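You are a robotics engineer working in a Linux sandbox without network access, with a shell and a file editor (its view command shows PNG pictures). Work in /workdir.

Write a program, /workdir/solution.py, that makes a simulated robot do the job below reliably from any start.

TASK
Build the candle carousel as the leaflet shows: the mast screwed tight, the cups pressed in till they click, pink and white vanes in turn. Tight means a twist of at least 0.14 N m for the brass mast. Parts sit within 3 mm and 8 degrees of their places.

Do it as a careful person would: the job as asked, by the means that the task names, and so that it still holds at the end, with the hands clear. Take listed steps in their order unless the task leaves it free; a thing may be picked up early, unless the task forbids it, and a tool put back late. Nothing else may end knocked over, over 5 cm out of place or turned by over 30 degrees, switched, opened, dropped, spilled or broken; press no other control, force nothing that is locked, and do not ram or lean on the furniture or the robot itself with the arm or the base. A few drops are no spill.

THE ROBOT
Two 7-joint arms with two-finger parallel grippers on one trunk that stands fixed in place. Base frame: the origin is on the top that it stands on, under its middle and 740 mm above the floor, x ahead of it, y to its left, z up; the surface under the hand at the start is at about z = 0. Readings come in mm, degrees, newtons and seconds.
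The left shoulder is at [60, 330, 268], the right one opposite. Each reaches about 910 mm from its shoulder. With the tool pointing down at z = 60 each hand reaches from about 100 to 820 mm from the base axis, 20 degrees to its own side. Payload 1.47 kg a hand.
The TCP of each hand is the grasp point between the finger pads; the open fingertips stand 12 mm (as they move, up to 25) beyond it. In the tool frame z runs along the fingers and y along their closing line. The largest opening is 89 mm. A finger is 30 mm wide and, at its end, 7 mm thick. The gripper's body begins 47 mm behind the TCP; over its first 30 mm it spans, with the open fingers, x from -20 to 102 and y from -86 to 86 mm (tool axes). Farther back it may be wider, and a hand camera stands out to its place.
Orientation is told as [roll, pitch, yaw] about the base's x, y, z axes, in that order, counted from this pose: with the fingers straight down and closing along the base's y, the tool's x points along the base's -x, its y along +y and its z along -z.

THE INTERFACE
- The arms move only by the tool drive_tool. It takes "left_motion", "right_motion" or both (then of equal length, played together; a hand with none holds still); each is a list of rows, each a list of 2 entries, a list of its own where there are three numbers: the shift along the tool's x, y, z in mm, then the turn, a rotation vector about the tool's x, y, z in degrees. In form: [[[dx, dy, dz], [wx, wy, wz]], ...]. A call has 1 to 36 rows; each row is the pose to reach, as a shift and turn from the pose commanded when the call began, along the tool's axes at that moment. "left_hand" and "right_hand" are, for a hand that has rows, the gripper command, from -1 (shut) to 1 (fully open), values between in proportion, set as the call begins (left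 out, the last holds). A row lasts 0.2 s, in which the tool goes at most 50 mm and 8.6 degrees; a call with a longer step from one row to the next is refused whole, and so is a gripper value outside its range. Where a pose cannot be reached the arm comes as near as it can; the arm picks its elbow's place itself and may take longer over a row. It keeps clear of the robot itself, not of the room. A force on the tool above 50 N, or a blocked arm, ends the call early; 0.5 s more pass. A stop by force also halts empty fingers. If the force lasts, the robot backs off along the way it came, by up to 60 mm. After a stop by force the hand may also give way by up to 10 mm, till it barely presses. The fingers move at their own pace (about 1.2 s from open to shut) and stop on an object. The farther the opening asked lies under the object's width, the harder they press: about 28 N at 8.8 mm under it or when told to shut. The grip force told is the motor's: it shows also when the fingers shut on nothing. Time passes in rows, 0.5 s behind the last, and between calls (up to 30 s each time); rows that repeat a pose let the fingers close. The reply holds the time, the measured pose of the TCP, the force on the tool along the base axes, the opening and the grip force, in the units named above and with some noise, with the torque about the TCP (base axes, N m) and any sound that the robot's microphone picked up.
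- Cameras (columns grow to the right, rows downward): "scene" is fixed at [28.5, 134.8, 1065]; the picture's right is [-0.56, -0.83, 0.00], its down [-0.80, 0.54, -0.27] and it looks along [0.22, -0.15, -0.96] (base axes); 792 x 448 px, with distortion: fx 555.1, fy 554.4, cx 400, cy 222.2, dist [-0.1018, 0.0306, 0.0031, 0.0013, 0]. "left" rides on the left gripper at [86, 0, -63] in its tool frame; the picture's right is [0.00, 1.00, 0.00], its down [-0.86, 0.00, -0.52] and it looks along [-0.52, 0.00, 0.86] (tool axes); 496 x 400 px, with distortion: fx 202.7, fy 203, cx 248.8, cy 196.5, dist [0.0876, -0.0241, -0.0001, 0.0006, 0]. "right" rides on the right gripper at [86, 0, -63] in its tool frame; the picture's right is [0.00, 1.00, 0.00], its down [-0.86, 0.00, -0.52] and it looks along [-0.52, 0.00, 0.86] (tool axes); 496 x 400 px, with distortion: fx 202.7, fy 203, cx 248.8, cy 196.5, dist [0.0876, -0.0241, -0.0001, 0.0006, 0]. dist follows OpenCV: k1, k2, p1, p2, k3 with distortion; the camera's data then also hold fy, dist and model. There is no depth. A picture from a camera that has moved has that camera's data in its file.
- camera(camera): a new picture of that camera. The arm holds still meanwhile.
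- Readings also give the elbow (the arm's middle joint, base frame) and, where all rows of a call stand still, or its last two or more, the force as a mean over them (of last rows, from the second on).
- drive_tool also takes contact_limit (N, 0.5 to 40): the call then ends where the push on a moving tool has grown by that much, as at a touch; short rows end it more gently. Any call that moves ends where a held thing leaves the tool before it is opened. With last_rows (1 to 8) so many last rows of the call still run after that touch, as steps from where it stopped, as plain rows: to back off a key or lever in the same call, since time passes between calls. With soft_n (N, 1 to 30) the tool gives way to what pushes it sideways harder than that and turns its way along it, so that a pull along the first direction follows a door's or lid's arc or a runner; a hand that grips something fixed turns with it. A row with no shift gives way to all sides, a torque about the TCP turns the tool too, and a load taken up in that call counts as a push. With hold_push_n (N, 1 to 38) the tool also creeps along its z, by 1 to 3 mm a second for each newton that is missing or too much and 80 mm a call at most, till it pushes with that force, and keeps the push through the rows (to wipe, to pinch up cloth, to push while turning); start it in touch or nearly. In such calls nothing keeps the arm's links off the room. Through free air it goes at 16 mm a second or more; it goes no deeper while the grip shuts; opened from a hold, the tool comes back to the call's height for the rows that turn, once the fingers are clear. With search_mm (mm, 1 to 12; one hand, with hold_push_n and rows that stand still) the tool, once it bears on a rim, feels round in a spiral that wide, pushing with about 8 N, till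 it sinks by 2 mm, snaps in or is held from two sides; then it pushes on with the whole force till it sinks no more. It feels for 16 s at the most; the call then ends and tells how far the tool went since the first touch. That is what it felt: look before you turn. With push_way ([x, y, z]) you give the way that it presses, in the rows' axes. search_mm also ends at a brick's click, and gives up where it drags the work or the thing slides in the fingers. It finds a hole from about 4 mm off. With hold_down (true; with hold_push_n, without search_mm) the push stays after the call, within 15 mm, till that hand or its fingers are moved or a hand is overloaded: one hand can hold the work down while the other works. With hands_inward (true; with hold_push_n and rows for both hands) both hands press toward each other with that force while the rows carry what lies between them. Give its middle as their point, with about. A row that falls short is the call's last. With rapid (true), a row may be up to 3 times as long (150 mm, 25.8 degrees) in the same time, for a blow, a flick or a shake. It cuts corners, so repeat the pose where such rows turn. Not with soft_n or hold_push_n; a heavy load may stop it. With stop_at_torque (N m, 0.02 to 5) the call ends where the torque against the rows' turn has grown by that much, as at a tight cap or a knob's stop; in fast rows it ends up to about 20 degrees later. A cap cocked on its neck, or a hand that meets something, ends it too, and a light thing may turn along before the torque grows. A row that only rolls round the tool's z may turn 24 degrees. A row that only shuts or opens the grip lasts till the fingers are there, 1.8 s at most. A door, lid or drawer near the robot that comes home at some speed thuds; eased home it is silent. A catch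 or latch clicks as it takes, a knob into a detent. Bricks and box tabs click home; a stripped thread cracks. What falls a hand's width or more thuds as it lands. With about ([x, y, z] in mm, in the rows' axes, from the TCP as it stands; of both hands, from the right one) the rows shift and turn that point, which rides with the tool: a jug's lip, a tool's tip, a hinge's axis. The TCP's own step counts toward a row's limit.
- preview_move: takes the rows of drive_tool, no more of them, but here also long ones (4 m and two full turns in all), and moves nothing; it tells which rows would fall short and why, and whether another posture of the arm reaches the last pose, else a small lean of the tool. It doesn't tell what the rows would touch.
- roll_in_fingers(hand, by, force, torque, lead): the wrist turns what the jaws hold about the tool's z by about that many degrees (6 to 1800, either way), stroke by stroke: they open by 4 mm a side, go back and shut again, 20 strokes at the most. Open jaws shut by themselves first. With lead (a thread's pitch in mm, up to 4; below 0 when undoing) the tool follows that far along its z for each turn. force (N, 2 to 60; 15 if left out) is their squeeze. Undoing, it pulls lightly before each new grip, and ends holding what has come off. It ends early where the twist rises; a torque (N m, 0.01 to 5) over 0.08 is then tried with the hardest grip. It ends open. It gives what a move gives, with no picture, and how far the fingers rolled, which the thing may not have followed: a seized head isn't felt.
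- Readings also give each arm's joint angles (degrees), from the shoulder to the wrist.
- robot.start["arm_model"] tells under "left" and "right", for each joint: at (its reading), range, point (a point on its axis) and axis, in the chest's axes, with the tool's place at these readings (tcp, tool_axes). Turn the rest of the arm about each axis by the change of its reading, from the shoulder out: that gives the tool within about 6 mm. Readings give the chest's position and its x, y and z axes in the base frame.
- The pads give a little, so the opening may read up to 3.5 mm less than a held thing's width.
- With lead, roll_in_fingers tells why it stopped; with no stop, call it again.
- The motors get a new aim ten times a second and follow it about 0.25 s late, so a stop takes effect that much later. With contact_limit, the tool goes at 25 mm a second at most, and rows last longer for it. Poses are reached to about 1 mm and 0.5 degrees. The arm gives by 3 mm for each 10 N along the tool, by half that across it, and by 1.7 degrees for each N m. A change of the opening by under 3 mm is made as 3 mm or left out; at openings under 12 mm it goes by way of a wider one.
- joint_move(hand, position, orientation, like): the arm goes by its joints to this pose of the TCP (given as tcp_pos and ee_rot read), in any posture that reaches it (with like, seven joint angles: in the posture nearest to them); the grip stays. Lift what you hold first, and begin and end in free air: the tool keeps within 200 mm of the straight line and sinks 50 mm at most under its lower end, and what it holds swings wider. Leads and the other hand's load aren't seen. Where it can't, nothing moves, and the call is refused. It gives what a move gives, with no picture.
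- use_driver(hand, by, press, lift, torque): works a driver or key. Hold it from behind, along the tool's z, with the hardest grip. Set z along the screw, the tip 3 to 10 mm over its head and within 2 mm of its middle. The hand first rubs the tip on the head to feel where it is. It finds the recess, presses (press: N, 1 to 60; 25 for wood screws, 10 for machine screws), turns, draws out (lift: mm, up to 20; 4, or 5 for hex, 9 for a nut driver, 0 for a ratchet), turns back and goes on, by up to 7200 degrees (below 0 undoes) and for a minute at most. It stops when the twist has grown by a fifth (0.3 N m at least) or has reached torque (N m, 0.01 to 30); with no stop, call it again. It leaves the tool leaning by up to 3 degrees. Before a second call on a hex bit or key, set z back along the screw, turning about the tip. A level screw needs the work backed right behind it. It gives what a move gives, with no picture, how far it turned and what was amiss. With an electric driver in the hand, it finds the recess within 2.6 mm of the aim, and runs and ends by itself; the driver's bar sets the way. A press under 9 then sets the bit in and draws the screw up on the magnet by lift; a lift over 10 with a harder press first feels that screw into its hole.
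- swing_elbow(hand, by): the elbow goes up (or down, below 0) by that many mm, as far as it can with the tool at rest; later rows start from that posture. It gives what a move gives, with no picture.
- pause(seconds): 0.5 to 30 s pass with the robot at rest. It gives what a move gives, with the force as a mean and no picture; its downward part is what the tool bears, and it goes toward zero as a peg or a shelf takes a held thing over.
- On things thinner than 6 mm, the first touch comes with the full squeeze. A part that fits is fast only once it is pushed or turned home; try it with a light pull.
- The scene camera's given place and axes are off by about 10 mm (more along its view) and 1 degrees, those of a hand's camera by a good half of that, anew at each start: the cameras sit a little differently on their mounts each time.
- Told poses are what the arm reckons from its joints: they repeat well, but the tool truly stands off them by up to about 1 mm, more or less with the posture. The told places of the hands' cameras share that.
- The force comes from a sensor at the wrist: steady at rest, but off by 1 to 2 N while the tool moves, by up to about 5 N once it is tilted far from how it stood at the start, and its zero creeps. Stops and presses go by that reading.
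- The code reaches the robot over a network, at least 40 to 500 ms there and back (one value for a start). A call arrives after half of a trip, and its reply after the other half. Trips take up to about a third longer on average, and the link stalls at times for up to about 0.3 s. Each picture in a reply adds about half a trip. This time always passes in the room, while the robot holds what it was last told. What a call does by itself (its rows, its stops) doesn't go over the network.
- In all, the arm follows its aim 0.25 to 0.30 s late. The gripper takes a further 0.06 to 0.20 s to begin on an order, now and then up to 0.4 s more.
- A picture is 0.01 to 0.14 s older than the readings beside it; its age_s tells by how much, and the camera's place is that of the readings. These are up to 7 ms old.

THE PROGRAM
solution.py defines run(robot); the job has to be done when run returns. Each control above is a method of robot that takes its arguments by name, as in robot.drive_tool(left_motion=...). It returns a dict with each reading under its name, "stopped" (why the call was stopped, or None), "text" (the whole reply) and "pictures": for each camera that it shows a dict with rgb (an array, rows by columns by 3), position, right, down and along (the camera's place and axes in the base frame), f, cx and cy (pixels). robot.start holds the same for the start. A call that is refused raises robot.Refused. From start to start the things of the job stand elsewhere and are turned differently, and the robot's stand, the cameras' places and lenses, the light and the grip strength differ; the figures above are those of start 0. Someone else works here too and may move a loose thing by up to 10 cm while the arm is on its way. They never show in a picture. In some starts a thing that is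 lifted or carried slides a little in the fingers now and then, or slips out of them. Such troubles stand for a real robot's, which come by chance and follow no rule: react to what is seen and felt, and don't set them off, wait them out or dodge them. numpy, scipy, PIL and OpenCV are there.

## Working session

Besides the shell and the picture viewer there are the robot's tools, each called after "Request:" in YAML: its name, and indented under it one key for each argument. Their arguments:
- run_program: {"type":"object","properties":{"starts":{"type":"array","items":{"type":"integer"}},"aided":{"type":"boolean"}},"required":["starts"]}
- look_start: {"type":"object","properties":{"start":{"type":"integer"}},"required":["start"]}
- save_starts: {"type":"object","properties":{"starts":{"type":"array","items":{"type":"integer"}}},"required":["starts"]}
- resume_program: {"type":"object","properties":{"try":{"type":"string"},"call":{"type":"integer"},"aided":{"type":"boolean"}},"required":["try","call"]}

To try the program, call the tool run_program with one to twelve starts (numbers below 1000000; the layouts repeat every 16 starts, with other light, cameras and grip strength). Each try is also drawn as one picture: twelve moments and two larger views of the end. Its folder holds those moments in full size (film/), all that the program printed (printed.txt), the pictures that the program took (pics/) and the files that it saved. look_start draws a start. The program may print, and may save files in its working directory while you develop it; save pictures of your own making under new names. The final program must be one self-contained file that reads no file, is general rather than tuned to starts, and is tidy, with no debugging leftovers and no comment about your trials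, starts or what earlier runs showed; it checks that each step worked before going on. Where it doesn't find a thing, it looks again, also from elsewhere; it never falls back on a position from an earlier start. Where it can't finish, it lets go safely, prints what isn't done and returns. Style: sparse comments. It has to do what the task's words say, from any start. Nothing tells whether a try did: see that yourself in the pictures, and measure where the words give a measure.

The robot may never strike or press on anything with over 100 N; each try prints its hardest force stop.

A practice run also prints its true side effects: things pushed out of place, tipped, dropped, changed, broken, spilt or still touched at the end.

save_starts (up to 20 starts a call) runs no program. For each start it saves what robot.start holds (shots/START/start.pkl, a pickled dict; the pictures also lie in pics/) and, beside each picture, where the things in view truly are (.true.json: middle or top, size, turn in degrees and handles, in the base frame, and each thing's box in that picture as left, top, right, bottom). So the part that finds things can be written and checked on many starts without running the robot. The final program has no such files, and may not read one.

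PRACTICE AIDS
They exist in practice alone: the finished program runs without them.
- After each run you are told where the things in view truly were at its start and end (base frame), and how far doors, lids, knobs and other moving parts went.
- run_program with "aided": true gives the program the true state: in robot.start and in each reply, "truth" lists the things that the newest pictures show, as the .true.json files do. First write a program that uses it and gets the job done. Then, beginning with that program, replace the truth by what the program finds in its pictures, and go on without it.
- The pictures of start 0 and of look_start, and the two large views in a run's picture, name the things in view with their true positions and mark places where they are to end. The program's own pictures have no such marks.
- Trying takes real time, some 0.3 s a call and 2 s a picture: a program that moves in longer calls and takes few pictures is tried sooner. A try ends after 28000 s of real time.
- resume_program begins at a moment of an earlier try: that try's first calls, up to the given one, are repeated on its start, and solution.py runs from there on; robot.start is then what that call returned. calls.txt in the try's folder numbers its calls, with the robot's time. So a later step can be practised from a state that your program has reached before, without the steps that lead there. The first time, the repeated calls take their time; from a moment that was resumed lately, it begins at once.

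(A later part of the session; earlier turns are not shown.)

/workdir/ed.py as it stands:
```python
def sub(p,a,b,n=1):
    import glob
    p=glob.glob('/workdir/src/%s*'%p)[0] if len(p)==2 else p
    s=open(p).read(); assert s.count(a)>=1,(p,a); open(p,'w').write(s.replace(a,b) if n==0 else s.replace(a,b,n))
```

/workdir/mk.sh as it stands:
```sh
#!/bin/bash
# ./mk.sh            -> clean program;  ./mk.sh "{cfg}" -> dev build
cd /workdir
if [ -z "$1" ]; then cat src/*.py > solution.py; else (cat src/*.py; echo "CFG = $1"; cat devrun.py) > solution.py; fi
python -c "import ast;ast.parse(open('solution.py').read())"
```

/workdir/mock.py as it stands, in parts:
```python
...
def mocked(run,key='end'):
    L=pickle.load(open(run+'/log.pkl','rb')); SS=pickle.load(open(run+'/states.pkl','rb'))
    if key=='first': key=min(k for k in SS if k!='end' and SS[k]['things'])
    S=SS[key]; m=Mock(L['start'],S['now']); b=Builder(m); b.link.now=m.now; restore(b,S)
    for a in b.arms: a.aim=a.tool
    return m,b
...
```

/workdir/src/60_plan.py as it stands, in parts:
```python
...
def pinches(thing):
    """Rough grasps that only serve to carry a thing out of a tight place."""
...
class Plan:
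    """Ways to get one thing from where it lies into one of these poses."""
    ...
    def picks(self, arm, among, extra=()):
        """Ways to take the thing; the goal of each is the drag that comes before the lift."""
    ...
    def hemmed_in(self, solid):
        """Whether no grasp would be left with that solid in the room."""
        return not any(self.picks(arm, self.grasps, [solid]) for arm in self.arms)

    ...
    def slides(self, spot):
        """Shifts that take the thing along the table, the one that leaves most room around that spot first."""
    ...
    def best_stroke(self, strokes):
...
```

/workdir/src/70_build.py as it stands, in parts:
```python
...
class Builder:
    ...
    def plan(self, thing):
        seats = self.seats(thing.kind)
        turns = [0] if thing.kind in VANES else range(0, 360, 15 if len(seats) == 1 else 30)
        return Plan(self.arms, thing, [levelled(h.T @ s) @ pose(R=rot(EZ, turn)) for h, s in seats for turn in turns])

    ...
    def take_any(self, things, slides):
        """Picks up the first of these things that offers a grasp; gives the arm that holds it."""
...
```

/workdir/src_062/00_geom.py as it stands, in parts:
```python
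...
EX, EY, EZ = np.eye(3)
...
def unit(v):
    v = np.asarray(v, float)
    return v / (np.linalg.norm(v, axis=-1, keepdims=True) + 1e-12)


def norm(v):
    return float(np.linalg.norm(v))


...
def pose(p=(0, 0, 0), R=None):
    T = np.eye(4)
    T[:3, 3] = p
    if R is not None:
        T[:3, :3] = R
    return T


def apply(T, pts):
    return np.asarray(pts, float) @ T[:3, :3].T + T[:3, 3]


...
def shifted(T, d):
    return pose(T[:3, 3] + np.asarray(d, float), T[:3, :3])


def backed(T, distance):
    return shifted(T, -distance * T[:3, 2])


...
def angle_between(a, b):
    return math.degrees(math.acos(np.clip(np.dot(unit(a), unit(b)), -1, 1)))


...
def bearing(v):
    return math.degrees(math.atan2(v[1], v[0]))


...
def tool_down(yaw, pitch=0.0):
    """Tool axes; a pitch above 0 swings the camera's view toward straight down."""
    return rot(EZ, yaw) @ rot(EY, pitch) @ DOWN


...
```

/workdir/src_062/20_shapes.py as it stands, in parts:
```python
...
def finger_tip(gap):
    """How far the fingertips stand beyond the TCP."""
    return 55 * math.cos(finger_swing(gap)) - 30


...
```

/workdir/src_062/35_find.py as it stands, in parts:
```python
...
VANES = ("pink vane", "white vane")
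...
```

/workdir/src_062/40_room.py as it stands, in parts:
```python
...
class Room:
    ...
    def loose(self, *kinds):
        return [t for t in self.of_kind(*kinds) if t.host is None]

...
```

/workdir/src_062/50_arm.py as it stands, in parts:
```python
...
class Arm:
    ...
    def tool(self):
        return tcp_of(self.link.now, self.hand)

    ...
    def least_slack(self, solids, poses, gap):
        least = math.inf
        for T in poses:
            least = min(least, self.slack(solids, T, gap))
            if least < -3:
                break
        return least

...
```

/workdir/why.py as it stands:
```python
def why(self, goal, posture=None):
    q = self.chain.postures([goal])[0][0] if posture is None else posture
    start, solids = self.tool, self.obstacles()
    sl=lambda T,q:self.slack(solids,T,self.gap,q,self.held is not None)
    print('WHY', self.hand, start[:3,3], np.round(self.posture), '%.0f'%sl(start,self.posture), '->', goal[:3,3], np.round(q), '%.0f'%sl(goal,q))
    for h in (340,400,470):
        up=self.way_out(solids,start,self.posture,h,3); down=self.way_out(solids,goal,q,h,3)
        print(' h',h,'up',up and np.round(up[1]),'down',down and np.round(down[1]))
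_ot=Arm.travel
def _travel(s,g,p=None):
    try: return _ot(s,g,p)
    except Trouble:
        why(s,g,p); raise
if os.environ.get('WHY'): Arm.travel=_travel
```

```bash
cd /workdir && cat > t100.py <<'E'
import sys; sys.argv=sys.argv[:1]
exec(open('mock.py').read())
m,b=mocked('runs/062_start116',910)
v=b.room.loose(*VANES)[0]; T0=v.T.copy(); P=b.plan(v)
body=apply(v.T,v.shape.pieces[0].vertices); spot=np.append(body.mean(0)[:2],body[:,2].max()); print('block',spot,'centre',v.centre)
S=P.slides(spot); print(len(S))
for d in S[:26]:
    v.T=shifted(T0,d); Q=b.plan(v); n=[sum(len(Q.picks(a,g)) for a in b.arms) for g in (Q.grasps,)]; v.T=T0
    res=[]
    for behind in (True,False):
        edges = [(0, x) for x in (0, -10, 10)] + [(s * pitch, s * 15) for pitch in (20, 40, 58) for s in (1, -1)]
        poses = [pose(spot, tool_down(yaw, pitch)) @ pose([-x, 0, -finger_tip(0)]) for pitch, x in edges for yaw in range(0, 360, 24)]
        leads = [-back * unit(d) + (0 - spot[2]) * EZ for back in (19, 26, 34, 44, 56, 78)] if behind else [0 * EZ]
        strokes=[]
        for T in poses:
            free = (e for e in leads if b.arms[0].least_slack([v], [backed(shifted(T, e + 3 * EZ), k) for k in (0, 15)], 0) > behind)
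            strokes += [(shifted(T, e), d - e * [0.6, 0.6, 0]) for e in itertools.islice(free, 1)]
        c=P.best_stroke(strokes); res.append('%s t%.0f'%(c.arm.hand[0],angle_between(c.tool[:3,2],-EZ)) if c else '-')
    print('%.0f @%.0f'%(norm(d),bearing(d)),'picks after',n,res,flush=True)
for dy in (-160,-130,-100,-70,70,100,130,160):
    v.T=shifted(T0,[0,dy,0]); Q=b.plan(v); print(dy,[sum(len(Q.picks(a,g)) for a in b.arms) for g in (Q.grasps,pinches(v))],flush=True)
E
timeout 570 python t100.py
```

```text
block [ 477.  -100.5   19.4] centre [482.3 -70.9   9.1]
22
55 @-120 picks after [0] ['-', '-']
55 @-100 picks after [8] ['-', '-']
30 @100 picks after [0] ['-', '-']
30 @-100 picks after [8] ['-', '-']
30 @-120 picks after [0] ['-', '-']
30 @-140 picks after [0] ['-', '-']
55 @100 picks after [0] ['-', '-']
30 @-80 picks after [0] ['-', '-']
30 @80 picks after [0] ['-', '-']
55 @-80 picks after [0] ['-', '-']
30 @120 picks after [0] ['-', '-']
55 @80 picks after [0] ['-', '-']
30 @140 picks after [0] ['-', '-']
30 @-60 picks after [0] ['-', '-']
30 @60 picks after [0] ['-', '-']
30 @-40 picks after [0] ['-', '-']
30 @40 picks after [0] ['-', '-']
55 @-60 picks after [0] ['-', '-']
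30 @-20 picks after [0] ['-', '-']
55 @60 picks after [0] ['-', '-']
30 @20 picks after [0] ['-', '-']
30 @0 picks after [0] ['-', '-']
-160 [9, 2]
-130 [8, 18]
-100 [16, 0]
-70 [8, 0]
70 [0, 0]
100 [0, 11]
130 [8, 0]
160 [4, 0]
```

```bash
cd /workdir && for n in 603 785; do sed "s/,910)/,$n)/; s/v=b.room.loose(\*VANES)\[0\]/v=min(b.room.loose(*VANES),key=lambda t:norm(t.centre-[482,-71,9]))/; s/S\[:26\]/S[:8]/; /^for dy/,\$d" t100.py > t100_$n.py; timeout 280 python t100_$n.py > m$n.txt & done; wait; cat m603.txt m785.txt
```

```text
block [ 477.  -100.5   19.4] centre [482.3 -70.9   9.1]
22
30 @-120 picks after [16] ['-', 'l t0']
55 @-120 picks after [16] ['-', 'l t0']
55 @-100 picks after [16] ['-', 'l t0']
55 @100 picks after [0] ['l t0', 'l t0']
30 @100 picks after [0] ['l t0', 'l t0']
30 @-100 picks after [16] ['-', 'l t0']
30 @-140 picks after [14] ['-', 'l t0']
30 @120 picks after [0] ['l t0', 'l t0']
block [ 477.  -100.5   19.4] centre [482.3 -70.9   9.1]
22
30 @-120 picks after [9] ['-', 'l t0']
55 @-120 picks after [8] ['-', 'l t0']
55 @-100 picks after [16] ['-', 'l t0']
55 @100 picks after [0] ['l t0', 'l t0']
30 @100 picks after [0] ['l t0', 'l t0']
30 @-100 picks after [16] ['-', 'l t0']
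30 @-140 picks after [0] ['-', 'l t0']
30 @80 picks after [0] ['-', 'l t0']
```

```bash
cd /workdir && cat > e8.py <<'E'
from ed import sub
sub('60','''    def hemmed_in(self, solid):
        """Whether no grasp would be left with that solid in the room."""
        return not any(self.picks(arm, self.grasps, [solid]) for arm in self.arms)
''','''    def hemmed_in(self, *extra):
        """Whether the thing offers no grasp, with these solids added to the room."""
        return not any(self.picks(arm, self.grasps, extra) for arm in self.arms)

    def frees(self, shift):
        """Whether the thing would offer a grasp after that shift."""
        before, self.thing.T = self.thing.T, shifted(self.thing.T, shift)
        hemmed = Plan(self.arms, self.thing, []).hemmed_in()
        self.thing.T = before
        return not hemmed
''')
sub('60','''        for behind, shift in itertools.product((True, False), shifts):
''','''        freeing = list(filter(self.frees, shifts))
        groups = (freeing, [d for d in shifts if not any(d is f for f in freeing)])
        for behind, shift in (pair for group in groups for pair in itertools.product((True, False), group)):
''')
sub('70','''        arm = self.take_any(things, 0) or self.take_any(things, 3)
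''','''        urgent = (t for t in things if t.kind in VANES and norm((t.centre - middle)[:2]) < 180 and self.plan(t).hemmed_in())
        arm = self.take_any(filter(self.on_top, urgent), 3) or self.take_any(things, 0) or self.take_any(things, 3)
''')
E
python e8.py; awk 'length>130' src/*.py; sed -n '/def best_slide/,/def best_stroke/p' src/60_plan.py
```

```text
    def best_slide(self, tried=()):
        """Where the shut fingertips touch down, behind the thing or else on it; the goal is their stroke and its lift."""
        thing, hand = self.thing, self.arms[0]
        body = apply(thing.T, thing.shape.pieces[0].vertices if thing.kind in VANES else thing.shape.points)
        spot = np.append(body.mean(0)[:2], body[:, 2].max())
        edges = [(0, x) for x in (0, -10, 10)] + [(s * pitch, s * 15) for pitch in (20, 40, 58) for s in (1, -1)]
        poses = [pose(spot, tool_down(yaw, pitch)) @ pose([-x, 0, -finger_tip(0)])
                 for pitch, x in edges for yaw in range(0, 360, 24)]
        shifts = [d for d in self.slides(spot) if all(angle_between(d, stroke) > 25 for stroke in tried)][:12]
        freeing = list(filter(self.frees, shifts))
        groups = (freeing, [d for d in shifts if not any(d is f for f in freeing)])
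        for behind, shift in (pair for group in groups for pair in itertools.product((True, False), group)):
            leads = [-back * unit(shift) + (level - spot[2]) * EZ for level in (0, TRAY_TOP, BASE_TOP) if level < spot[2] - 5
                     for back in (19, 26, 34, 44, 56, 78)] if behind else [0 * EZ]
            strokes = []
            for T in poses:
                free = (d for d in leads
                        if hand.least_slack([thing], [backed(shifted(T, d + 3 * EZ), k) for k in (0, 15)], 0) > behind)
                strokes += [(shifted(T, d), shift - d * [0.6, 0.6, 0] + 2 * behind * EZ) for d in itertools.islice(free, 1)]
            choice = self.best_stroke(strokes)
            if choice:
                return choice
        return None

    def best_stroke(self, strokes):
```

```bash
cd /workdir && python - <<'E'
from ed import sub
sub('60','''        freeing = list(filter(self.frees, shifts))
        groups = (freeing, [d for d in shifts if not any(d is f for f in freeing)])
        for behind, shift in (pair for group in groups for pair in itertools.product((True, False), group)):
''','''        ways = itertools.product((True, False), [(d, self.frees(d)) for d in shifts])
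        for behind, (shift, _) in sorted(ways, key=lambda way: not way[1][1]):
''')
E
./mk.sh "{'try':'062_start116','call':603,'steps':2}"
```

```text
(no output)
```

Request:
resume_program:
  try: "062_start116"
  call: 603
  aided: true

```text
start 116: the program ran to its end; ended at 1490 s after 171 calls; force stops 0; side effects: none; picture: runs/065_start116/film.png
truly, at the start (base frame, mm): carousel base middle [357.0, -55.0, 17.0], turned -90.0 degrees; toadstool deck middle [272.0, 320.0, 16.0], turned -57.0 degrees; red chime candle middle [331.0, 237.0, 39.0], turned -90.0 degrees; red chime candle middle [331.0, 197.0, 39.0], turned -90.0 degrees; red chime candle middle [331.0, 157.0, 39.0], turned -90.0 degrees; red chime candle middle [331.0, 117.0, 39.0], turned -90.0 degrees; rotor hub middle [298.0, -306.0, 46.0], turned 75.0 degrees; pink vane middle [478.0, -332.0, 16.0], turned 92.0 degrees; white vane middle [483.0, -71.0, 8.0], turned 86.0 degrees; pink vane middle [342.0, -201.0, 22.0], turned 49.0 degrees; white vane middle [470.0, -255.0, 15.0], turned -32.0 degrees; pink vane middle [241.0, -461.0, 12.0], turned 177.0 degrees; white vane middle [241.0, -132.0, 15.0], turned 6.0 degrees; brass mast middle [439.0, 127.0, 92.0], turned -90.0 degrees; brass candle cup middle [225.0, 33.0, 13.0], turned 110.0 degrees; brass candle cup middle [189.0, -117.0, 13.0], turned -2.0 degrees
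truly, at the end (base frame, mm): carousel base middle [358.0, -55.0, 17.0], turned -90.0 degrees; toadstool deck middle [358.0, -55.0, 68.0], turned -150.0 degrees; red chime candle middle [399.0, -14.0, 62.0], turned -45.0 degrees; red chime candle middle [316.0, -96.0, 62.0], turned -161.0 degrees; red chime candle middle [317.0, -14.0, 62.0], turned 108.0 degrees; red chime candle middle [399.0, -96.0, 62.0], turned -11.0 degrees; rotor hub middle [358.0, -54.0, 192.0], turned 93.0 degrees; pink vane middle [478.0, -332.0, 16.0], turned 92.0 degrees; white vane middle [178.0, 52.0, 12.0], turned 3.0 degrees; pink vane middle [342.0, -201.0, 22.0], turned 49.0 degrees; white vane middle [470.0, -255.0, 15.0], turned -32.0 degrees; pink vane middle [241.0, -461.0, 12.0], turned 177.0 degrees; white vane middle [241.0, -132.0, 15.0], turned 6.0 degrees; brass mast middle [358.0, -55.0, 102.0], turned -144.0 degrees; brass candle cup middle [399.0, -96.0, 26.0], turned 20.0 degrees; brass candle cup middle [399.0, -14.0, 26.0], turned -59.0 degrees
Setback: the white vane left the fingers.
Setback: the white vane has to be taken afresh.
calls 774 pics 30 cpu 93 left 7
```

```bash
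cd /workdir; grep "slide\|track white\|==== step\|best_pick\|TROUBLE\|>> \|hold_pu=2\|ha=-1\|_h=-1\|grip" runs/065_start116/trace.txt | cut -c1-190; grep -B4 "left the fingers" runs/065_start116/trace.txt | cut -c1-200
```

```text
==== step at call 603 mount a pink vane cpu 1
   best_pick white vane@[482.3 -70.9   9.1] t73 y86 q0.85 None
   track white vane@[482.9 -70.6   9.6] t73 y86 q0.89 True TRUE [ 0.1 -0.4 -1.6] t73 y86
   best_pick white vane@[482.9 -70.6   9.6] t73 y86 q0.89 None
>> slide white vane@[482.9 -70.6   9.6] t73 y86 q0.89 choice(-0.8 left  tilt0 q[  45   38    0   94    0   47 -111])
# 619 L drive 2 left_ha=-1.0 t1178 [474.1 -75.  111.7] [ 0  0 30] F [ 0.7  0.8 -0.3] g 0.0
# 623 L drive 29 hold_pu=2 contact=8 t1191 [ 472.  -121.9   33.1] [ 0  0 24] F [ 0.7  0.4 -0.5] g 0.0
   track white vane@[482.1 -72.   12.5] t90 y79 q0.80 True TRUE [-0.1  0.  -0.5] t90 y79
   best_pick white vane@[482.1 -72.   12.5] t90 y79 q0.80 None
>> take white vane@[482.1 -72.   12.5] t90 y79 q0.80 choice(24.9 right grasp(w2 z[ 0.  1. -0.] y[0. 0. 1.]) tilt9 q[ 31  21   1 127  15  26 120]) 
   track white vane@[482.  -71.6  12.7] t90 y79 q0.87 True TRUE [-0.  -0.4 -0.7] t90 y79
# 649 R drive 3 right_h=-1.0 t1243 [476.5 -50.8  36.1] [ 0 -9 79] F [0.4 0.6 1.7] g 2.1
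!! TROUBLE in take the white vane left the fingers
>> recover
==== step at call 652 mount a pink vane cpu 49
>> survey
   best_pick white vane@[495.5 -70.3   9.2] t74 y76 q0.81 None
   track white vane@[495.6 -69.9   9.2] t74 y76 q0.84 True TRUE [ 0.4 -1.1 -1.2] t73 y76
   best_pick white vane@[495.6 -69.9   9.2] t74 y76 q0.84 None
>> take white vane@[495.6 -69.9   9.2] t74 y76 q0.84 choice(21.6 right grasp(w2 z[-0.3  0.8 -0.5] y[ 0.  -0.5 -0.9]) tilt22 q[ 42  29  -2 112 -27  50 -13]) 
   track white vane@[495.6 -70.    9.4] t74 y76 q0.85 True TRUE [ 0.4 -1.  -1.4] t73 y76
# 765 R drive 3 right_h=-1.0 t1469 [485.7 -49.7  34.4] [  14  -17 -108] F [ 0.8 -0.4 -0.6] g 2.1
   grip [0.2 0.  0.3] [ 0.   0.3 -0. ] chg 0.0/0.0 q0.01 TRUE [-3.5 -5.2 11.3] t134 y78
>> lay_down right
!! TROUBLE in step the white vane has to be taken afresh
>> recover
==== step at call 774 mount a pink vane cpu 93
# 647 R drive 2 contact=5 t1239 [475.8 -56.5  65.3] [ 0 -9 79] F [ 0.7 -0.6 -0.8] g 22.8
# 648 R drive 8 contact=4 t1241 [476.2 -50.9  35.2] [ 0 -9 79] F [ 0.7 -0.6 -0.5] g 22.8
# 649 R drive 3 right_h=-1.0 t1243 [476.5 -50.8  36.1] [ 0 -9 79] F [0.4 0.6 1.7] g 2.1
# 650 R drive 6  t1245 [476.4 -51.9  60.5] [ 0 -9 79] F [ 0.5 -0.4 -0.7] g 0.0
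!! TROUBLE in take the white vane left the fingers
```

```bash
cd /workdir && ./mk.sh && cp -r src src_066 && wc solution.py && awk 'length>130' solution.py; python -m pyflakes solution.py 2>&1 | head; grep -n "open(\|pickle\|CFG\|truth\|import " solution.py; sed -n 1,24p solution.py; python - <<'E'
import ast,re
src=open('/workdir/solution.py').read(); t=ast.parse(src)
names=[n.name for n in ast.walk(t) if isinstance(n,(ast.FunctionDef,ast.ClassDef))]+[x.id for n in t.body if isinstance(n,ast.Assign) for g in n.targets for x in ast.walk(g) if isinstance(x,ast.Name)]
print('unused:',[n for n in set(names) if len(re.findall(r'\b'+n+r'\b',src))<2])
E
```

```text
  2392  14727 118349 solution.py
python3.13: No module named pyflakes
2:import collections
3:import contextlib
4:import copy
5:import functools
6:import itertools
7:import math
9:import cv2
10:import numpy as np
11:from numpy.linalg import inv
12:from scipy import ndimage
13:from scipy.spatial import ConvexHull
14:from scipy.spatial.transform import Rotation
"""Builds the candle carousel with two arms, guided by the hand cameras."""
import collections
import contextlib
import copy
import functools
import itertools
import math

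import cv2
import numpy as np
from numpy.linalg import inv
from scipy import ndimage
from scipy.spatial import ConvexHull
from scipy.spatial.transform import Rotation

HANDS = ("left", "right")
DOWN = np.diag([-1.0, 1.0, -1.0])
EX, EY, EZ = np.eye(3)


# ---------------------------------------------------------------- geometry

def unit(v):
    v = np.asarray(v, float)
unused: []
```

Request:
run_program:
  starts: [200,201,202,203,204,205,206,207]

```text
start 200: the program ran to its end; ended at 2037 s after 1039 calls; force stops 0; side effects: none; picture: runs/066_start200/film.png
truly, at the start (base frame, mm): carousel base middle [380.0, 212.0, 17.0], turned -105.0 degrees; toadstool deck middle [421.0, 502.0, 28.0], turned -89.0 degrees; red chime candle middle [318.0, 521.0, 39.0], turned -89.0 degrees; red chime candle middle [319.0, 481.0, 39.0], turned -89.0 degrees; red chime candle middle [320.0, 441.0, 39.0], turned -89.0 degrees; red chime candle middle [321.0, 401.0, 39.0], turned -89.0 degrees; pink vane middle [522.0, -120.0, 12.0], turned -55.0 degrees; white vane middle [397.0, -13.0, 24.0], turned -98.0 degrees; pink vane middle [317.0, 127.0, 12.0], turned 13.0 degrees; white vane middle [212.0, 51.0, 17.0], turned -62.0 degrees; pink vane middle [319.0, -93.0, 24.0], turned 123.0 degrees; white vane middle [596.0, -8.0, 8.0], turned -34.0 degrees; brass mast middle [429.0, 414.0, 92.0], turned -89.0 degrees; brass candle cup middle [192.0, 279.0, 13.0], turned -85.0 degrees; brass candle cup middle [177.0, 462.0, 13.0], turned -155.0 degrees; brass candle cup middle [172.0, 519.0, 13.0], turned -162.0 degrees
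truly, at the end (base frame, mm): carousel base middle [380.0, 214.0, 17.0], turned -135.0 degrees; toadstool deck middle [380.0, 214.0, 68.0], turned -165.0 degrees; red chime candle middle [322.0, 214.0, 62.0], turned 142.0 degrees; red chime candle middle [380.0, 272.0, 62.0], turned 31.0 degrees; red chime candle middle [380.0, 156.0, 62.0], turned -126.0 degrees; red chime candle middle [438.0, 215.0, 62.0], turned -30.0 degrees; rotor hub middle [380.0, 215.0, 192.0], turned 9.0 degrees; pink vane middle [359.0, 159.0, 205.0], turned -111.0 degrees; white vane middle [418.0, 168.0, 204.0], turned -51.0 degrees; pink vane middle [342.0, 263.0, 202.0], turned 129.0 degrees; white vane middle [321.0, 206.0, 204.0], turned -171.0 degrees; pink vane middle [440.0, 226.0, 202.0], turned 10.0 degrees; white vane middle [402.0, 272.0, 201.0], turned 69.0 degrees; brass mast middle [380.0, 214.0, 102.0], turned -124.0 degrees; brass candle cup middle [380.0, 272.0, 26.0], turned 2.0 degrees; brass candle cup middle [438.0, 215.0, 26.0], turned 103.0 degrees
Setback: the left arm fell short.
Setback: the white vane has to be taken afresh.
The carousel is built.

start 201: the program ran to its end; ended at 1941 s after 1068 calls; force stops 0; side effects: none; picture: runs/066_start201/film.png
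truly, at the start (base frame, mm): carousel base middle [359.0, 253.0, 17.0], turned -84.0 degrees; toadstool deck middle [176.0, 459.0, 16.0], turned 48.0 degrees; red chime candle middle [351.0, 566.0, 39.0], turned -92.0 degrees; red chime candle middle [350.0, 526.0, 39.0], turned -92.0 degrees; red chime candle middle [349.0, 486.0, 39.0], turned -92.0 degrees; red chime candle middle [348.0, 446.0, 39.0], turned -92.0 degrees; rotor hub middle [127.0, 37.0, 46.0], turned 60.0 degrees; pink vane middle [583.0, -83.0, 8.0], turned -63.0 degrees; white vane middle [282.0, -115.0, 12.0], turned 156.0 degrees; pink vane middle [178.0, -90.0, 24.0], turned 160.0 degrees; white vane middle [191.0, 228.0, 12.0], turned -111.0 degrees; pink vane middle [277.0, -42.0, 24.0], turned 179.0 degrees; white vane middle [433.0, -110.0, 12.0], turned -111.0 degrees; brass mast middle [456.0, 453.0, 92.0], turned -92.0 degrees; brass candle cup middle [203.0, 368.0, 13.0], turned -64.0 degrees; brass candle cup middle [174.0, 619.0, 13.0], turned -93.0 degrees
truly, at the end (base frame, mm): carousel base middle [358.0, 255.0, 17.0], turned -133.0 degrees; toadstool deck middle [359.0, 255.0, 68.0], turned -73.0 degrees; red chime candle middle [300.0, 253.0, 62.0], turned -161.0 degrees; red chime candle middle [356.0, 313.0, 62.0], turned 82.0 degrees; red chime candle middle [416.0, 257.0, 62.0], turned 4.0 degrees; red chime candle middle [361.0, 197.0, 62.0], turned -93.0 degrees; rotor hub middle [358.0, 255.0, 192.0], turned 29.0 degrees; pink vane middle [304.0, 227.0, 202.0], turned -151.0 degrees; white vane middle [410.0, 285.0, 204.0], turned 29.0 degrees; pink vane middle [409.0, 224.0, 205.0], turned -31.0 degrees; white vane middle [305.0, 286.0, 201.0], turned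 150.0 degrees; pink vane middle [359.0, 316.0, 202.0], turned 88.0 degrees; white vane middle [356.0, 195.0, 204.0], turned -91.0 degrees; brass candle cup middle [416.0, 257.0, 26.0], turned -58.0 degrees; brass candle cup middle [300.0, 253.0, 26.0], turned 76.0 degrees; brass candle cup middle [356.0, 313.0, 26.0], turned -131.0 degrees
Setback: the left arm fell short.
Setback: the white vane has to be taken afresh.
The carousel is built.

start 202: the program ran to its end; ended at 2367 s after 1217 calls; force stops 0; side effects: none; picture: runs/066_start202/film.png
truly, at the start (base frame, mm): carousel base middle [354.0, 135.0, 17.0], turned -91.0 degrees; toadstool deck middle [449.0, 402.0, 28.0], turned -88.0 degrees; red chime candle middle [346.0, 420.0, 39.0], turned -88.0 degrees; red chime candle middle [347.0, 380.0, 39.0], turned -88.0 degrees; red chime candle middle [349.0, 340.0, 39.0], turned -88.0 degrees; red chime candle middle [351.0, 300.0, 39.0], turned -88.0 degrees; rotor hub middle [177.0, -45.0, 34.0], turned -172.0 degrees; pink vane middle [481.0, 146.0, 8.0], turned -122.0 degrees; white vane middle [467.0, -43.0, 24.0], turned 172.0 degrees; pink vane middle [510.0, -151.0, 17.0], turned 174.0 degrees; white vane middle [353.0, -56.0, 24.0], turned 76.0 degrees; pink vane middle [477.0, 59.0, 8.0], turned -136.0 degrees; white vane middle [351.0, -195.0, 16.0], turned -168.0 degrees; brass mast middle [458.0, 314.0, 92.0], turned -88.0 degrees; brass candle cup middle [345.0, 522.0, 13.0], turned -34.0 degrees; brass candle cup middle [146.0, 469.0, 13.0], turned -163.0 degrees
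truly, at the end (base frame, mm): carousel base middle [354.0, 133.0, 17.0], turned -101.0 degrees; toadstool deck middle [354.0, 132.0, 68.0], turned -133.0 degrees; red chime candle middle [322.0, 181.0, 62.0], turned 104.0 degrees; red chime candle middle [306.0, 101.0, 62.0], turned -166.0 degrees; red chime candle middle [386.0, 84.0, 62.0], turned -121.0 degrees; red chime candle middle [403.0, 165.0, 62.0], turned -59.0 degrees; rotor hub middle [354.0, 133.0, 192.0], turned 106.0 degrees; pink vane middle [336.0, 191.0, 202.0], turned 106.0 degrees; white vane middle [395.0, 177.0, 204.0], turned 46.0 degrees; pink vane middle [412.0, 118.0, 205.0], turned -14.0 degrees; white vane middle [370.0, 75.0, 204.0], turned -74.0 degrees; pink vane middle [311.0, 89.0, 202.0], turned -134.0 degrees; white vane middle [295.0, 148.0, 201.0], turned 166.0 degrees; brass mast middle [354.0, 133.0, 102.0], turned -27.0 degrees; brass candle cup middle [306.0, 101.0, 26.0], turned -178.0 degrees; brass candle cup middle [322.0, 181.0, 26.0], turned -119.0 degrees
Setback: the mast is not seen in its place.
The carousel is built.

start 203: the program ran to its end; ended at 2465 s after 1368 calls; force stops 0; side effects: none; picture: runs/066_start203/film.png
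truly, at the start (base frame, mm): carousel base middle [331.0, -81.0, 17.0], turned -94.0 degrees; toadstool deck middle [453.0, 181.0, 28.0], turned -86.0 degrees; red chime candle middle [350.0, 197.0, 39.0], turned -86.0 degrees; red chime candle middle [352.0, 157.0, 39.0], turned -86.0 degrees; red chime candle middle [355.0, 117.0, 39.0], turned -86.0 degrees; red chime candle middle [357.0, 77.0, 39.0], turned -86.0 degrees; rotor hub middle [292.0, -313.0, 46.0], turned 74.0 degrees; pink vane middle [514.0, -350.0, 17.0], turned -177.0 degrees; white vane middle [485.0, -135.0, 8.0], turned 17.0 degrees; pink vane middle [424.0, -337.0, 31.0], turned -90.0 degrees; white vane middle [496.0, -240.0, 15.0], turned 167.0 degrees; pink vane middle [302.0, -410.0, 16.0], turned -98.0 degrees; white vane middle [208.0, -292.0, 8.0], turned 60.0 degrees; brass mast middle [464.0, 94.0, 92.0], turned -86.0 degrees; brass candle cup middle [203.0, 168.0, 13.0], turned 102.0 degrees; brass candle cup middle [204.0, 74.0, 13.0], turned 79.0 degrees
truly, at the end (base frame, mm): carousel base middle [330.0, -84.0, 17.0], turned -95.0 degrees; toadstool deck middle [330.0, -83.0, 68.0], turned -5.0 degrees; red chime candle middle [285.0, -121.0, 62.0], turned -122.0 degrees; red chime candle middle [367.0, -128.0, 62.0], turned 15.0 degrees; red chime candle middle [374.0, -47.0, 62.0], turned 176.0 degrees; red chime candle middle [293.0, -39.0, 62.0], turned -100.0 degrees; rotor hub middle [329.0, -83.0, 192.0], turned -109.0 degrees; pink vane middle [269.0, -94.0, 201.0], turned -170.0 degrees; white vane middle [388.0, -71.0, 205.0], turned 11.0 degrees; pink vane middle [349.0, -26.0, 203.0], turned 71.0 degrees; white vane middle [289.0, -37.0, 201.0], turned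 131.0 degrees; pink vane middle [368.0, -129.0, 205.0], turned -49.0 degrees; white vane middle [309.0, -140.0, 204.0], turned -109.0 degrees; brass mast middle [330.0, -84.0, 102.0], turned -1.0 degrees; brass candle cup middle [367.0, -128.0, 26.0], turned 115.0 degrees; brass candle cup middle [293.0, -39.0, 26.0], turned -27.0 degrees
Setback: the mast is not seen in its place.
Setback: the deck has been moved.
Setback: the white vane has to be taken afresh.
The carousel is built.

start 204: the program ran to its end; ended at 1735 s after 969 calls; force stops 0; side effects: none; picture: runs/066_start204/film.png
truly, at the start (base frame, mm): carousel base middle [381.0, -48.0, 17.0], turned -105.0 degrees; toadstool deck middle [254.0, 329.0, 16.0], turned -50.0 degrees; red chime candle middle [331.0, 237.0, 39.0], turned -90.0 degrees; red chime candle middle [331.0, 197.0, 39.0], turned -90.0 degrees; red chime candle middle [331.0, 157.0, 39.0], turned -90.0 degrees; red chime candle middle [331.0, 117.0, 39.0], turned -90.0 degrees; rotor hub middle [263.0, -354.0, 46.0], turned -110.0 degrees; pink vane middle [442.0, -219.0, 35.0], turned 51.0 degrees; white vane middle [384.0, -150.0, 15.0], turned 1.0 degrees; pink vane middle [435.0, -438.0, 12.0], turned -98.0 degrees; white vane middle [182.0, -195.0, 16.0], turned 142.0 degrees; pink vane middle [333.0, -251.0, 24.0], turned 25.0 degrees; white vane middle [551.0, -329.0, 8.0], turned 42.0 degrees; brass mast middle [439.0, 127.0, 92.0], turned -90.0 degrees; brass candle cup middle [88.0, 189.0, 13.0], turned -180.0 degrees; brass candle cup middle [183.0, 128.0, 13.0], turned 67.0 degrees
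truly, at the end (base frame, mm): carousel base middle [381.0, -48.0, 17.0], turned -111.0 degrees; toadstool deck middle [381.0, -48.0, 68.0], turned -80.0 degrees; red chime candle middle [404.0, -101.0, 62.0], turned 45.0 degrees; red chime candle middle [357.0, 5.0, 62.0], turned 153.0 degrees; red chime candle middle [328.0, -72.0, 62.0], turned -100.0 degrees; rotor hub middle [380.0, -48.0, 192.0], turned 89.0 degrees; pink vane middle [432.0, -18.0, 204.0], turned 29.0 degrees; white vane middle [327.0, -78.0, 202.0], turned -151.0 degrees; pink vane middle [328.0, -17.0, 201.0], turned 149.0 degrees; white vane middle [380.0, 13.0, 202.0], turned 89.0 degrees; pink vane middle [378.0, -108.0, 204.0], turned -93.0 degrees; white vane middle [432.0, -78.0, 205.0], turned -30.0 degrees; brass candle cup middle [434.0, -25.0, 26.0], turned -172.0 degrees; brass candle cup middle [357.0, 5.0, 26.0], turned -65.0 degrees; brass candle cup middle [405.0, -101.0, 26.0], turned -162.0 degrees; brass candle cup middle [328.0, -72.0, 26.0], turned 91.0 degrees
The carousel is built.

start 205: the program ran to its end; ended at 2344 s after 1244 calls; force stops 0; side effects: none; picture: runs/066_start205/film.png
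truly, at the start (base frame, mm): carousel base middle [275.0, 117.0, 17.0], turned 90.0 degrees; toadstool deck middle [402.0, 374.0, 28.0], turned -98.0 degrees; red chime candle middle [304.0, 410.0, 39.0], turned -98.0 degrees; red chime candle middle [298.0, 370.0, 39.0], turned -98.0 degrees; red chime candle middle [293.0, 331.0, 39.0], turned -98.0 degrees; red chime candle middle [287.0, 291.0, 39.0], turned -98.0 degrees; rotor hub middle [196.0, -154.0, 46.0], turned -103.0 degrees; pink vane middle [419.0, -15.0, 24.0], turned 10.0 degrees; white vane middle [248.0, -35.0, 24.0], turned 101.0 degrees; pink vane middle [105.0, -19.0, 8.0], turned 165.0 degrees; white vane middle [404.0, -149.0, 24.0], turned 1.0 degrees; pink vane middle [308.0, -212.0, 16.0], turned -126.0 degrees; white vane middle [502.0, -203.0, 8.0], turned -14.0 degrees; brass mast middle [395.0, 286.0, 92.0], turned -98.0 degrees; brass candle cup middle [228.0, 533.0, 13.0], turned -143.0 degrees; brass candle cup middle [100.0, 132.0, 13.0], turned 117.0 degrees
truly, at the end (base frame, mm): carousel base middle [275.0, 120.0, 17.0], turned 57.0 degrees; toadstool deck middle [275.0, 120.0, 68.0], turned 175.0 degrees; red chime candle middle [262.0, 177.0, 62.0], turned 79.0 degrees; red chime candle middle [218.0, 108.0, 62.0], turned 114.0 degrees; red chime candle middle [331.0, 132.0, 62.0], turned 8.0 degrees; red chime candle middle [286.0, 64.0, 62.0], turned -149.0 degrees; rotor hub middle [275.0, 121.0, 192.0], turned 97.0 degrees; pink vane middle [226.0, 85.0, 205.0], turned -143.0 degrees; white vane middle [219.0, 145.0, 203.0], turned 157.0 degrees; pink vane middle [268.0, 181.0, 201.0], turned 97.0 degrees; white vane middle [323.0, 158.0, 201.0], turned 37.0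 degrees; pink vane middle [331.0, 98.0, 203.0], turned -23.0 degrees; white vane middle [283.0, 61.0, 205.0], turned -82.0 degrees; brass mast middle [275.0, 120.0, 102.0], turned -37.0 degrees; brass candle cup middle [262.0, 177.0, 26.0], turned -33.0 degrees; brass candle cup middle [218.0, 108.0, 26.0], turned -157.0 degrees
Setback: the cup has to be taken afresh.
Setback: the pink vane left the fingers.
The carousel is built.

start 206: the program ran to its end; ended at 2104 s after 1094 calls; force stops 0; side effects: none; picture: runs/066_start206/film.png
truly, at the start (base frame, mm): carousel base middle [360.0, -55.0, 17.0], turned -89.0 degrees; toadstool deck middle [436.0, 252.0, 28.0], turned -88.0 degrees; red chime candle middle [333.0, 271.0, 39.0], turned -88.0 degrees; red chime candle middle [334.0, 231.0, 39.0], turned -88.0 degrees; red chime candle middle [336.0, 191.0, 39.0], turned -88.0 degrees; red chime candle middle [337.0, 151.0, 39.0], turned -88.0 degrees; rotor hub middle [261.0, -209.0, 46.0], turned -157.0 degrees; pink vane middle [518.0, -369.0, 8.0], turned 101.0 degrees; pink vane middle [397.0, -266.0, 24.0], turned 50.0 degrees; white vane middle [357.0, -238.0, 31.0], turned -101.0 degrees; pink vane middle [345.0, -371.0, 24.0], turned -78.0 degrees; white vane middle [409.0, -471.0, 15.0], turned -177.0 degrees; brass mast middle [444.0, 164.0, 92.0], turned -88.0 degrees; brass candle cup middle [136.0, 143.0, 13.0], turned 109.0 degrees; brass candle cup middle [308.0, 74.0, 13.0], turned 176.0 degrees; brass candle cup middle [174.0, 7.0, 13.0], turned -32.0 degrees
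truly, at the end (base frame, mm): carousel base middle [359.0, -56.0, 17.0], turned -91.0 degrees; toadstool deck middle [359.0, -56.0, 68.0], turned -150.0 degrees; red chime candle middle [401.0, -16.0, 62.0], turned -77.0 degrees; red chime candle middle [317.0, -96.0, 62.0], turned 38.0 degrees; red chime candle middle [318.0, -14.0, 62.0], turned -60.0 degrees; rotor hub middle [359.0, -57.0, 192.0], turned 101.0 degrees; pink vane middle [370.0, -117.0, 201.0], turned -79.0 degrees; white vane middle [347.0, 2.0, 205.0], turned 101.0 degrees; pink vane middle [301.0, -38.0, 204.0], turned 161.0 degrees; white vane middle [416.0, -77.0, 203.0], turned -19.0 degrees; pink vane middle [404.0, -18.0, 205.0], turned 41.0 degrees; white vane middle [313.0, -97.0, 201.0], turned -139.0 degrees; brass candle cup middle [318.0, -14.0, 26.0], turned -101.0 degrees; brass candle cup middle [400.0, -16.0, 26.0], turned 101.0 degrees; brass candle cup middle [317.0, -96.0, 26.0], turned 59.0 degrees; gold votive tin middle [357.0, -618.0, 17.0], turned -90.0 degrees
Setback: the cup has been moved.
Setback: the pink vane left the fingers.
The carousel is built.

start 207: the program ran to its end; ended at 2141 s after 1053 calls; force stops 0; side effects: none; picture: runs/066_start207/film.png
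truly, at the start (base frame, mm): carousel base middle [362.0, 52.0, 17.0], turned -97.0 degrees; toadstool deck middle [432.0, 312.0, 28.0], turned -86.0 degrees; red chime candle middle [329.0, 327.0, 39.0], turned -86.0 degrees; red chime candle middle [332.0, 287.0, 39.0], turned -86.0 degrees; red chime candle middle [334.0, 247.0, 39.0], turned -86.0 degrees; red chime candle middle [337.0, 207.0, 39.0], turned -86.0 degrees; rotor hub middle [185.0, -269.0, 34.0], turned 19.0 degrees; pink vane middle [233.0, -112.0, 17.0], turned -56.0 degrees; white vane middle [401.0, -141.0, 31.0], turned -86.0 degrees; pink vane middle [361.0, -320.0, 15.0], turned -104.0 degrees; white vane middle [309.0, -85.0, 16.0], turned 82.0 degrees; pink vane middle [463.0, -183.0, 13.0], turned 159.0 degrees; white vane middle [502.0, -335.0, 11.0], turned -34.0 degrees; brass mast middle [444.0, 224.0, 92.0], turned -86.0 degrees; brass candle cup middle [188.0, 352.0, 13.0], turned 132.0 degrees; brass candle cup middle [186.0, 22.0, 13.0], turned 123.0 degrees
truly, at the end (base frame, mm): carousel base middle [361.0, 55.0, 17.0], turned -108.0 degrees; toadstool deck middle [361.0, 55.0, 68.0], turned -152.0 degrees; red chime candle middle [387.0, 3.0, 62.0], turned -102.0 degrees; red chime candle middle [334.0, 106.0, 62.0], turned 111.0 degrees; red chime candle middle [412.0, 81.0, 62.0], turned 82.0 degrees; red chime candle middle [309.0, 29.0, 62.0], turned -7.0 degrees; rotor hub middle [361.0, 56.0, 192.0], turned 59.0 degrees; pink vane middle [301.0, 57.0, 204.0], turned 179.0 degrees; white vane middle [332.0, 109.0, 201.0], turned 119.0 degrees; pink vane middle [390.0, 3.0, 205.0], turned -62.0 degrees; white vane middle [422.0, 54.0, 203.0], turned -2.0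 degrees; pink vane middle [393.0, 107.0, 201.0], turned 58.0 degrees; white vane middle [330.0, 4.0, 205.0], turned -121.0 degrees; brass candle cup middle [334.0, 106.0, 26.0], turned -125.0 degrees; brass candle cup middle [309.0, 28.0, 26.0], turned 101.0 degrees; brass candle cup middle [387.0, 3.0, 26.0], turned 108.0 degrees
Setback: the pink vane has to be taken afresh.
The carousel is built.
```

```bash
cd /workdir && cmp solution.py runs/066_start200/solution.py && cat src/*.py | cmp - solution.py && echo same; cat ends.py | head -20; python ends.py runs/066_start*
```

```text
same
import sys,glob,cv2,json,numpy as np
rows=[]
for d in sys.argv[1:]:
    fs=sorted(glob.glob(d+'/pics/*.png'),key=lambda f:int(f.split('/')[-1].split('_')[0]))
    calls={int(l.split()[0]):l.split()[3] for l in open(d+'/calls.txt') if l.split() and l.split()[0].isdigit()}
    fs=[f for f in fs if 'scene' not in f][-3:]
    tiles=[]
    for f in fs:
        im=cv2.imread(f)[110:290,158:338]
        tiles.append(cv2.resize(im,(270,270),interpolation=cv2.INTER_CUBIC))
    r=np.hstack(tiles); cv2.putText(r,d.split('start')[-1],(4,18),0,0.6,(0,255,255),2); rows.append(r)
if len(rows)%2: rows.append(rows[0]*0)
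cv2.imwrite('v/a.png',np.vstack([np.hstack(rows[i:i+2]) for i in range(0,len(rows),2)]))
```

View /workdir/v/a.png

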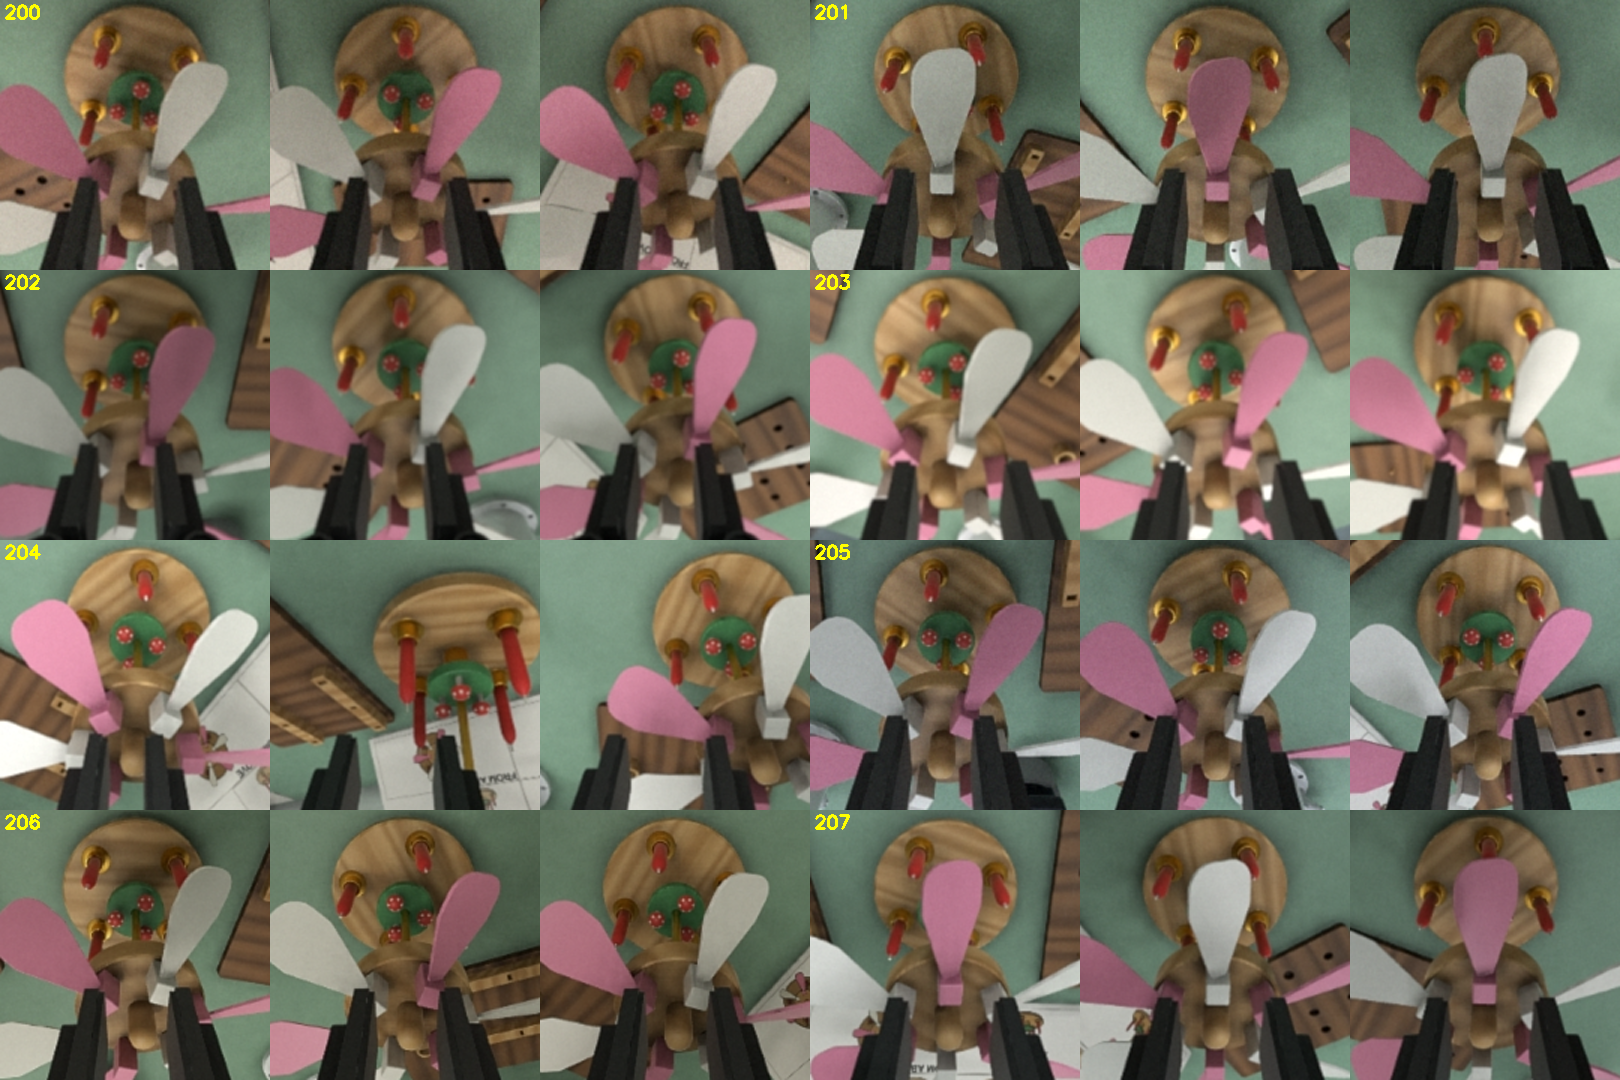

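```bash
cd /workdir && cat src/*.py | cmp - solution.py && echo same && wc -l solution.py && diff -r src src_066 && echo same_as_backup
```

```text
same
2392 solution.py
same_as_backup
```

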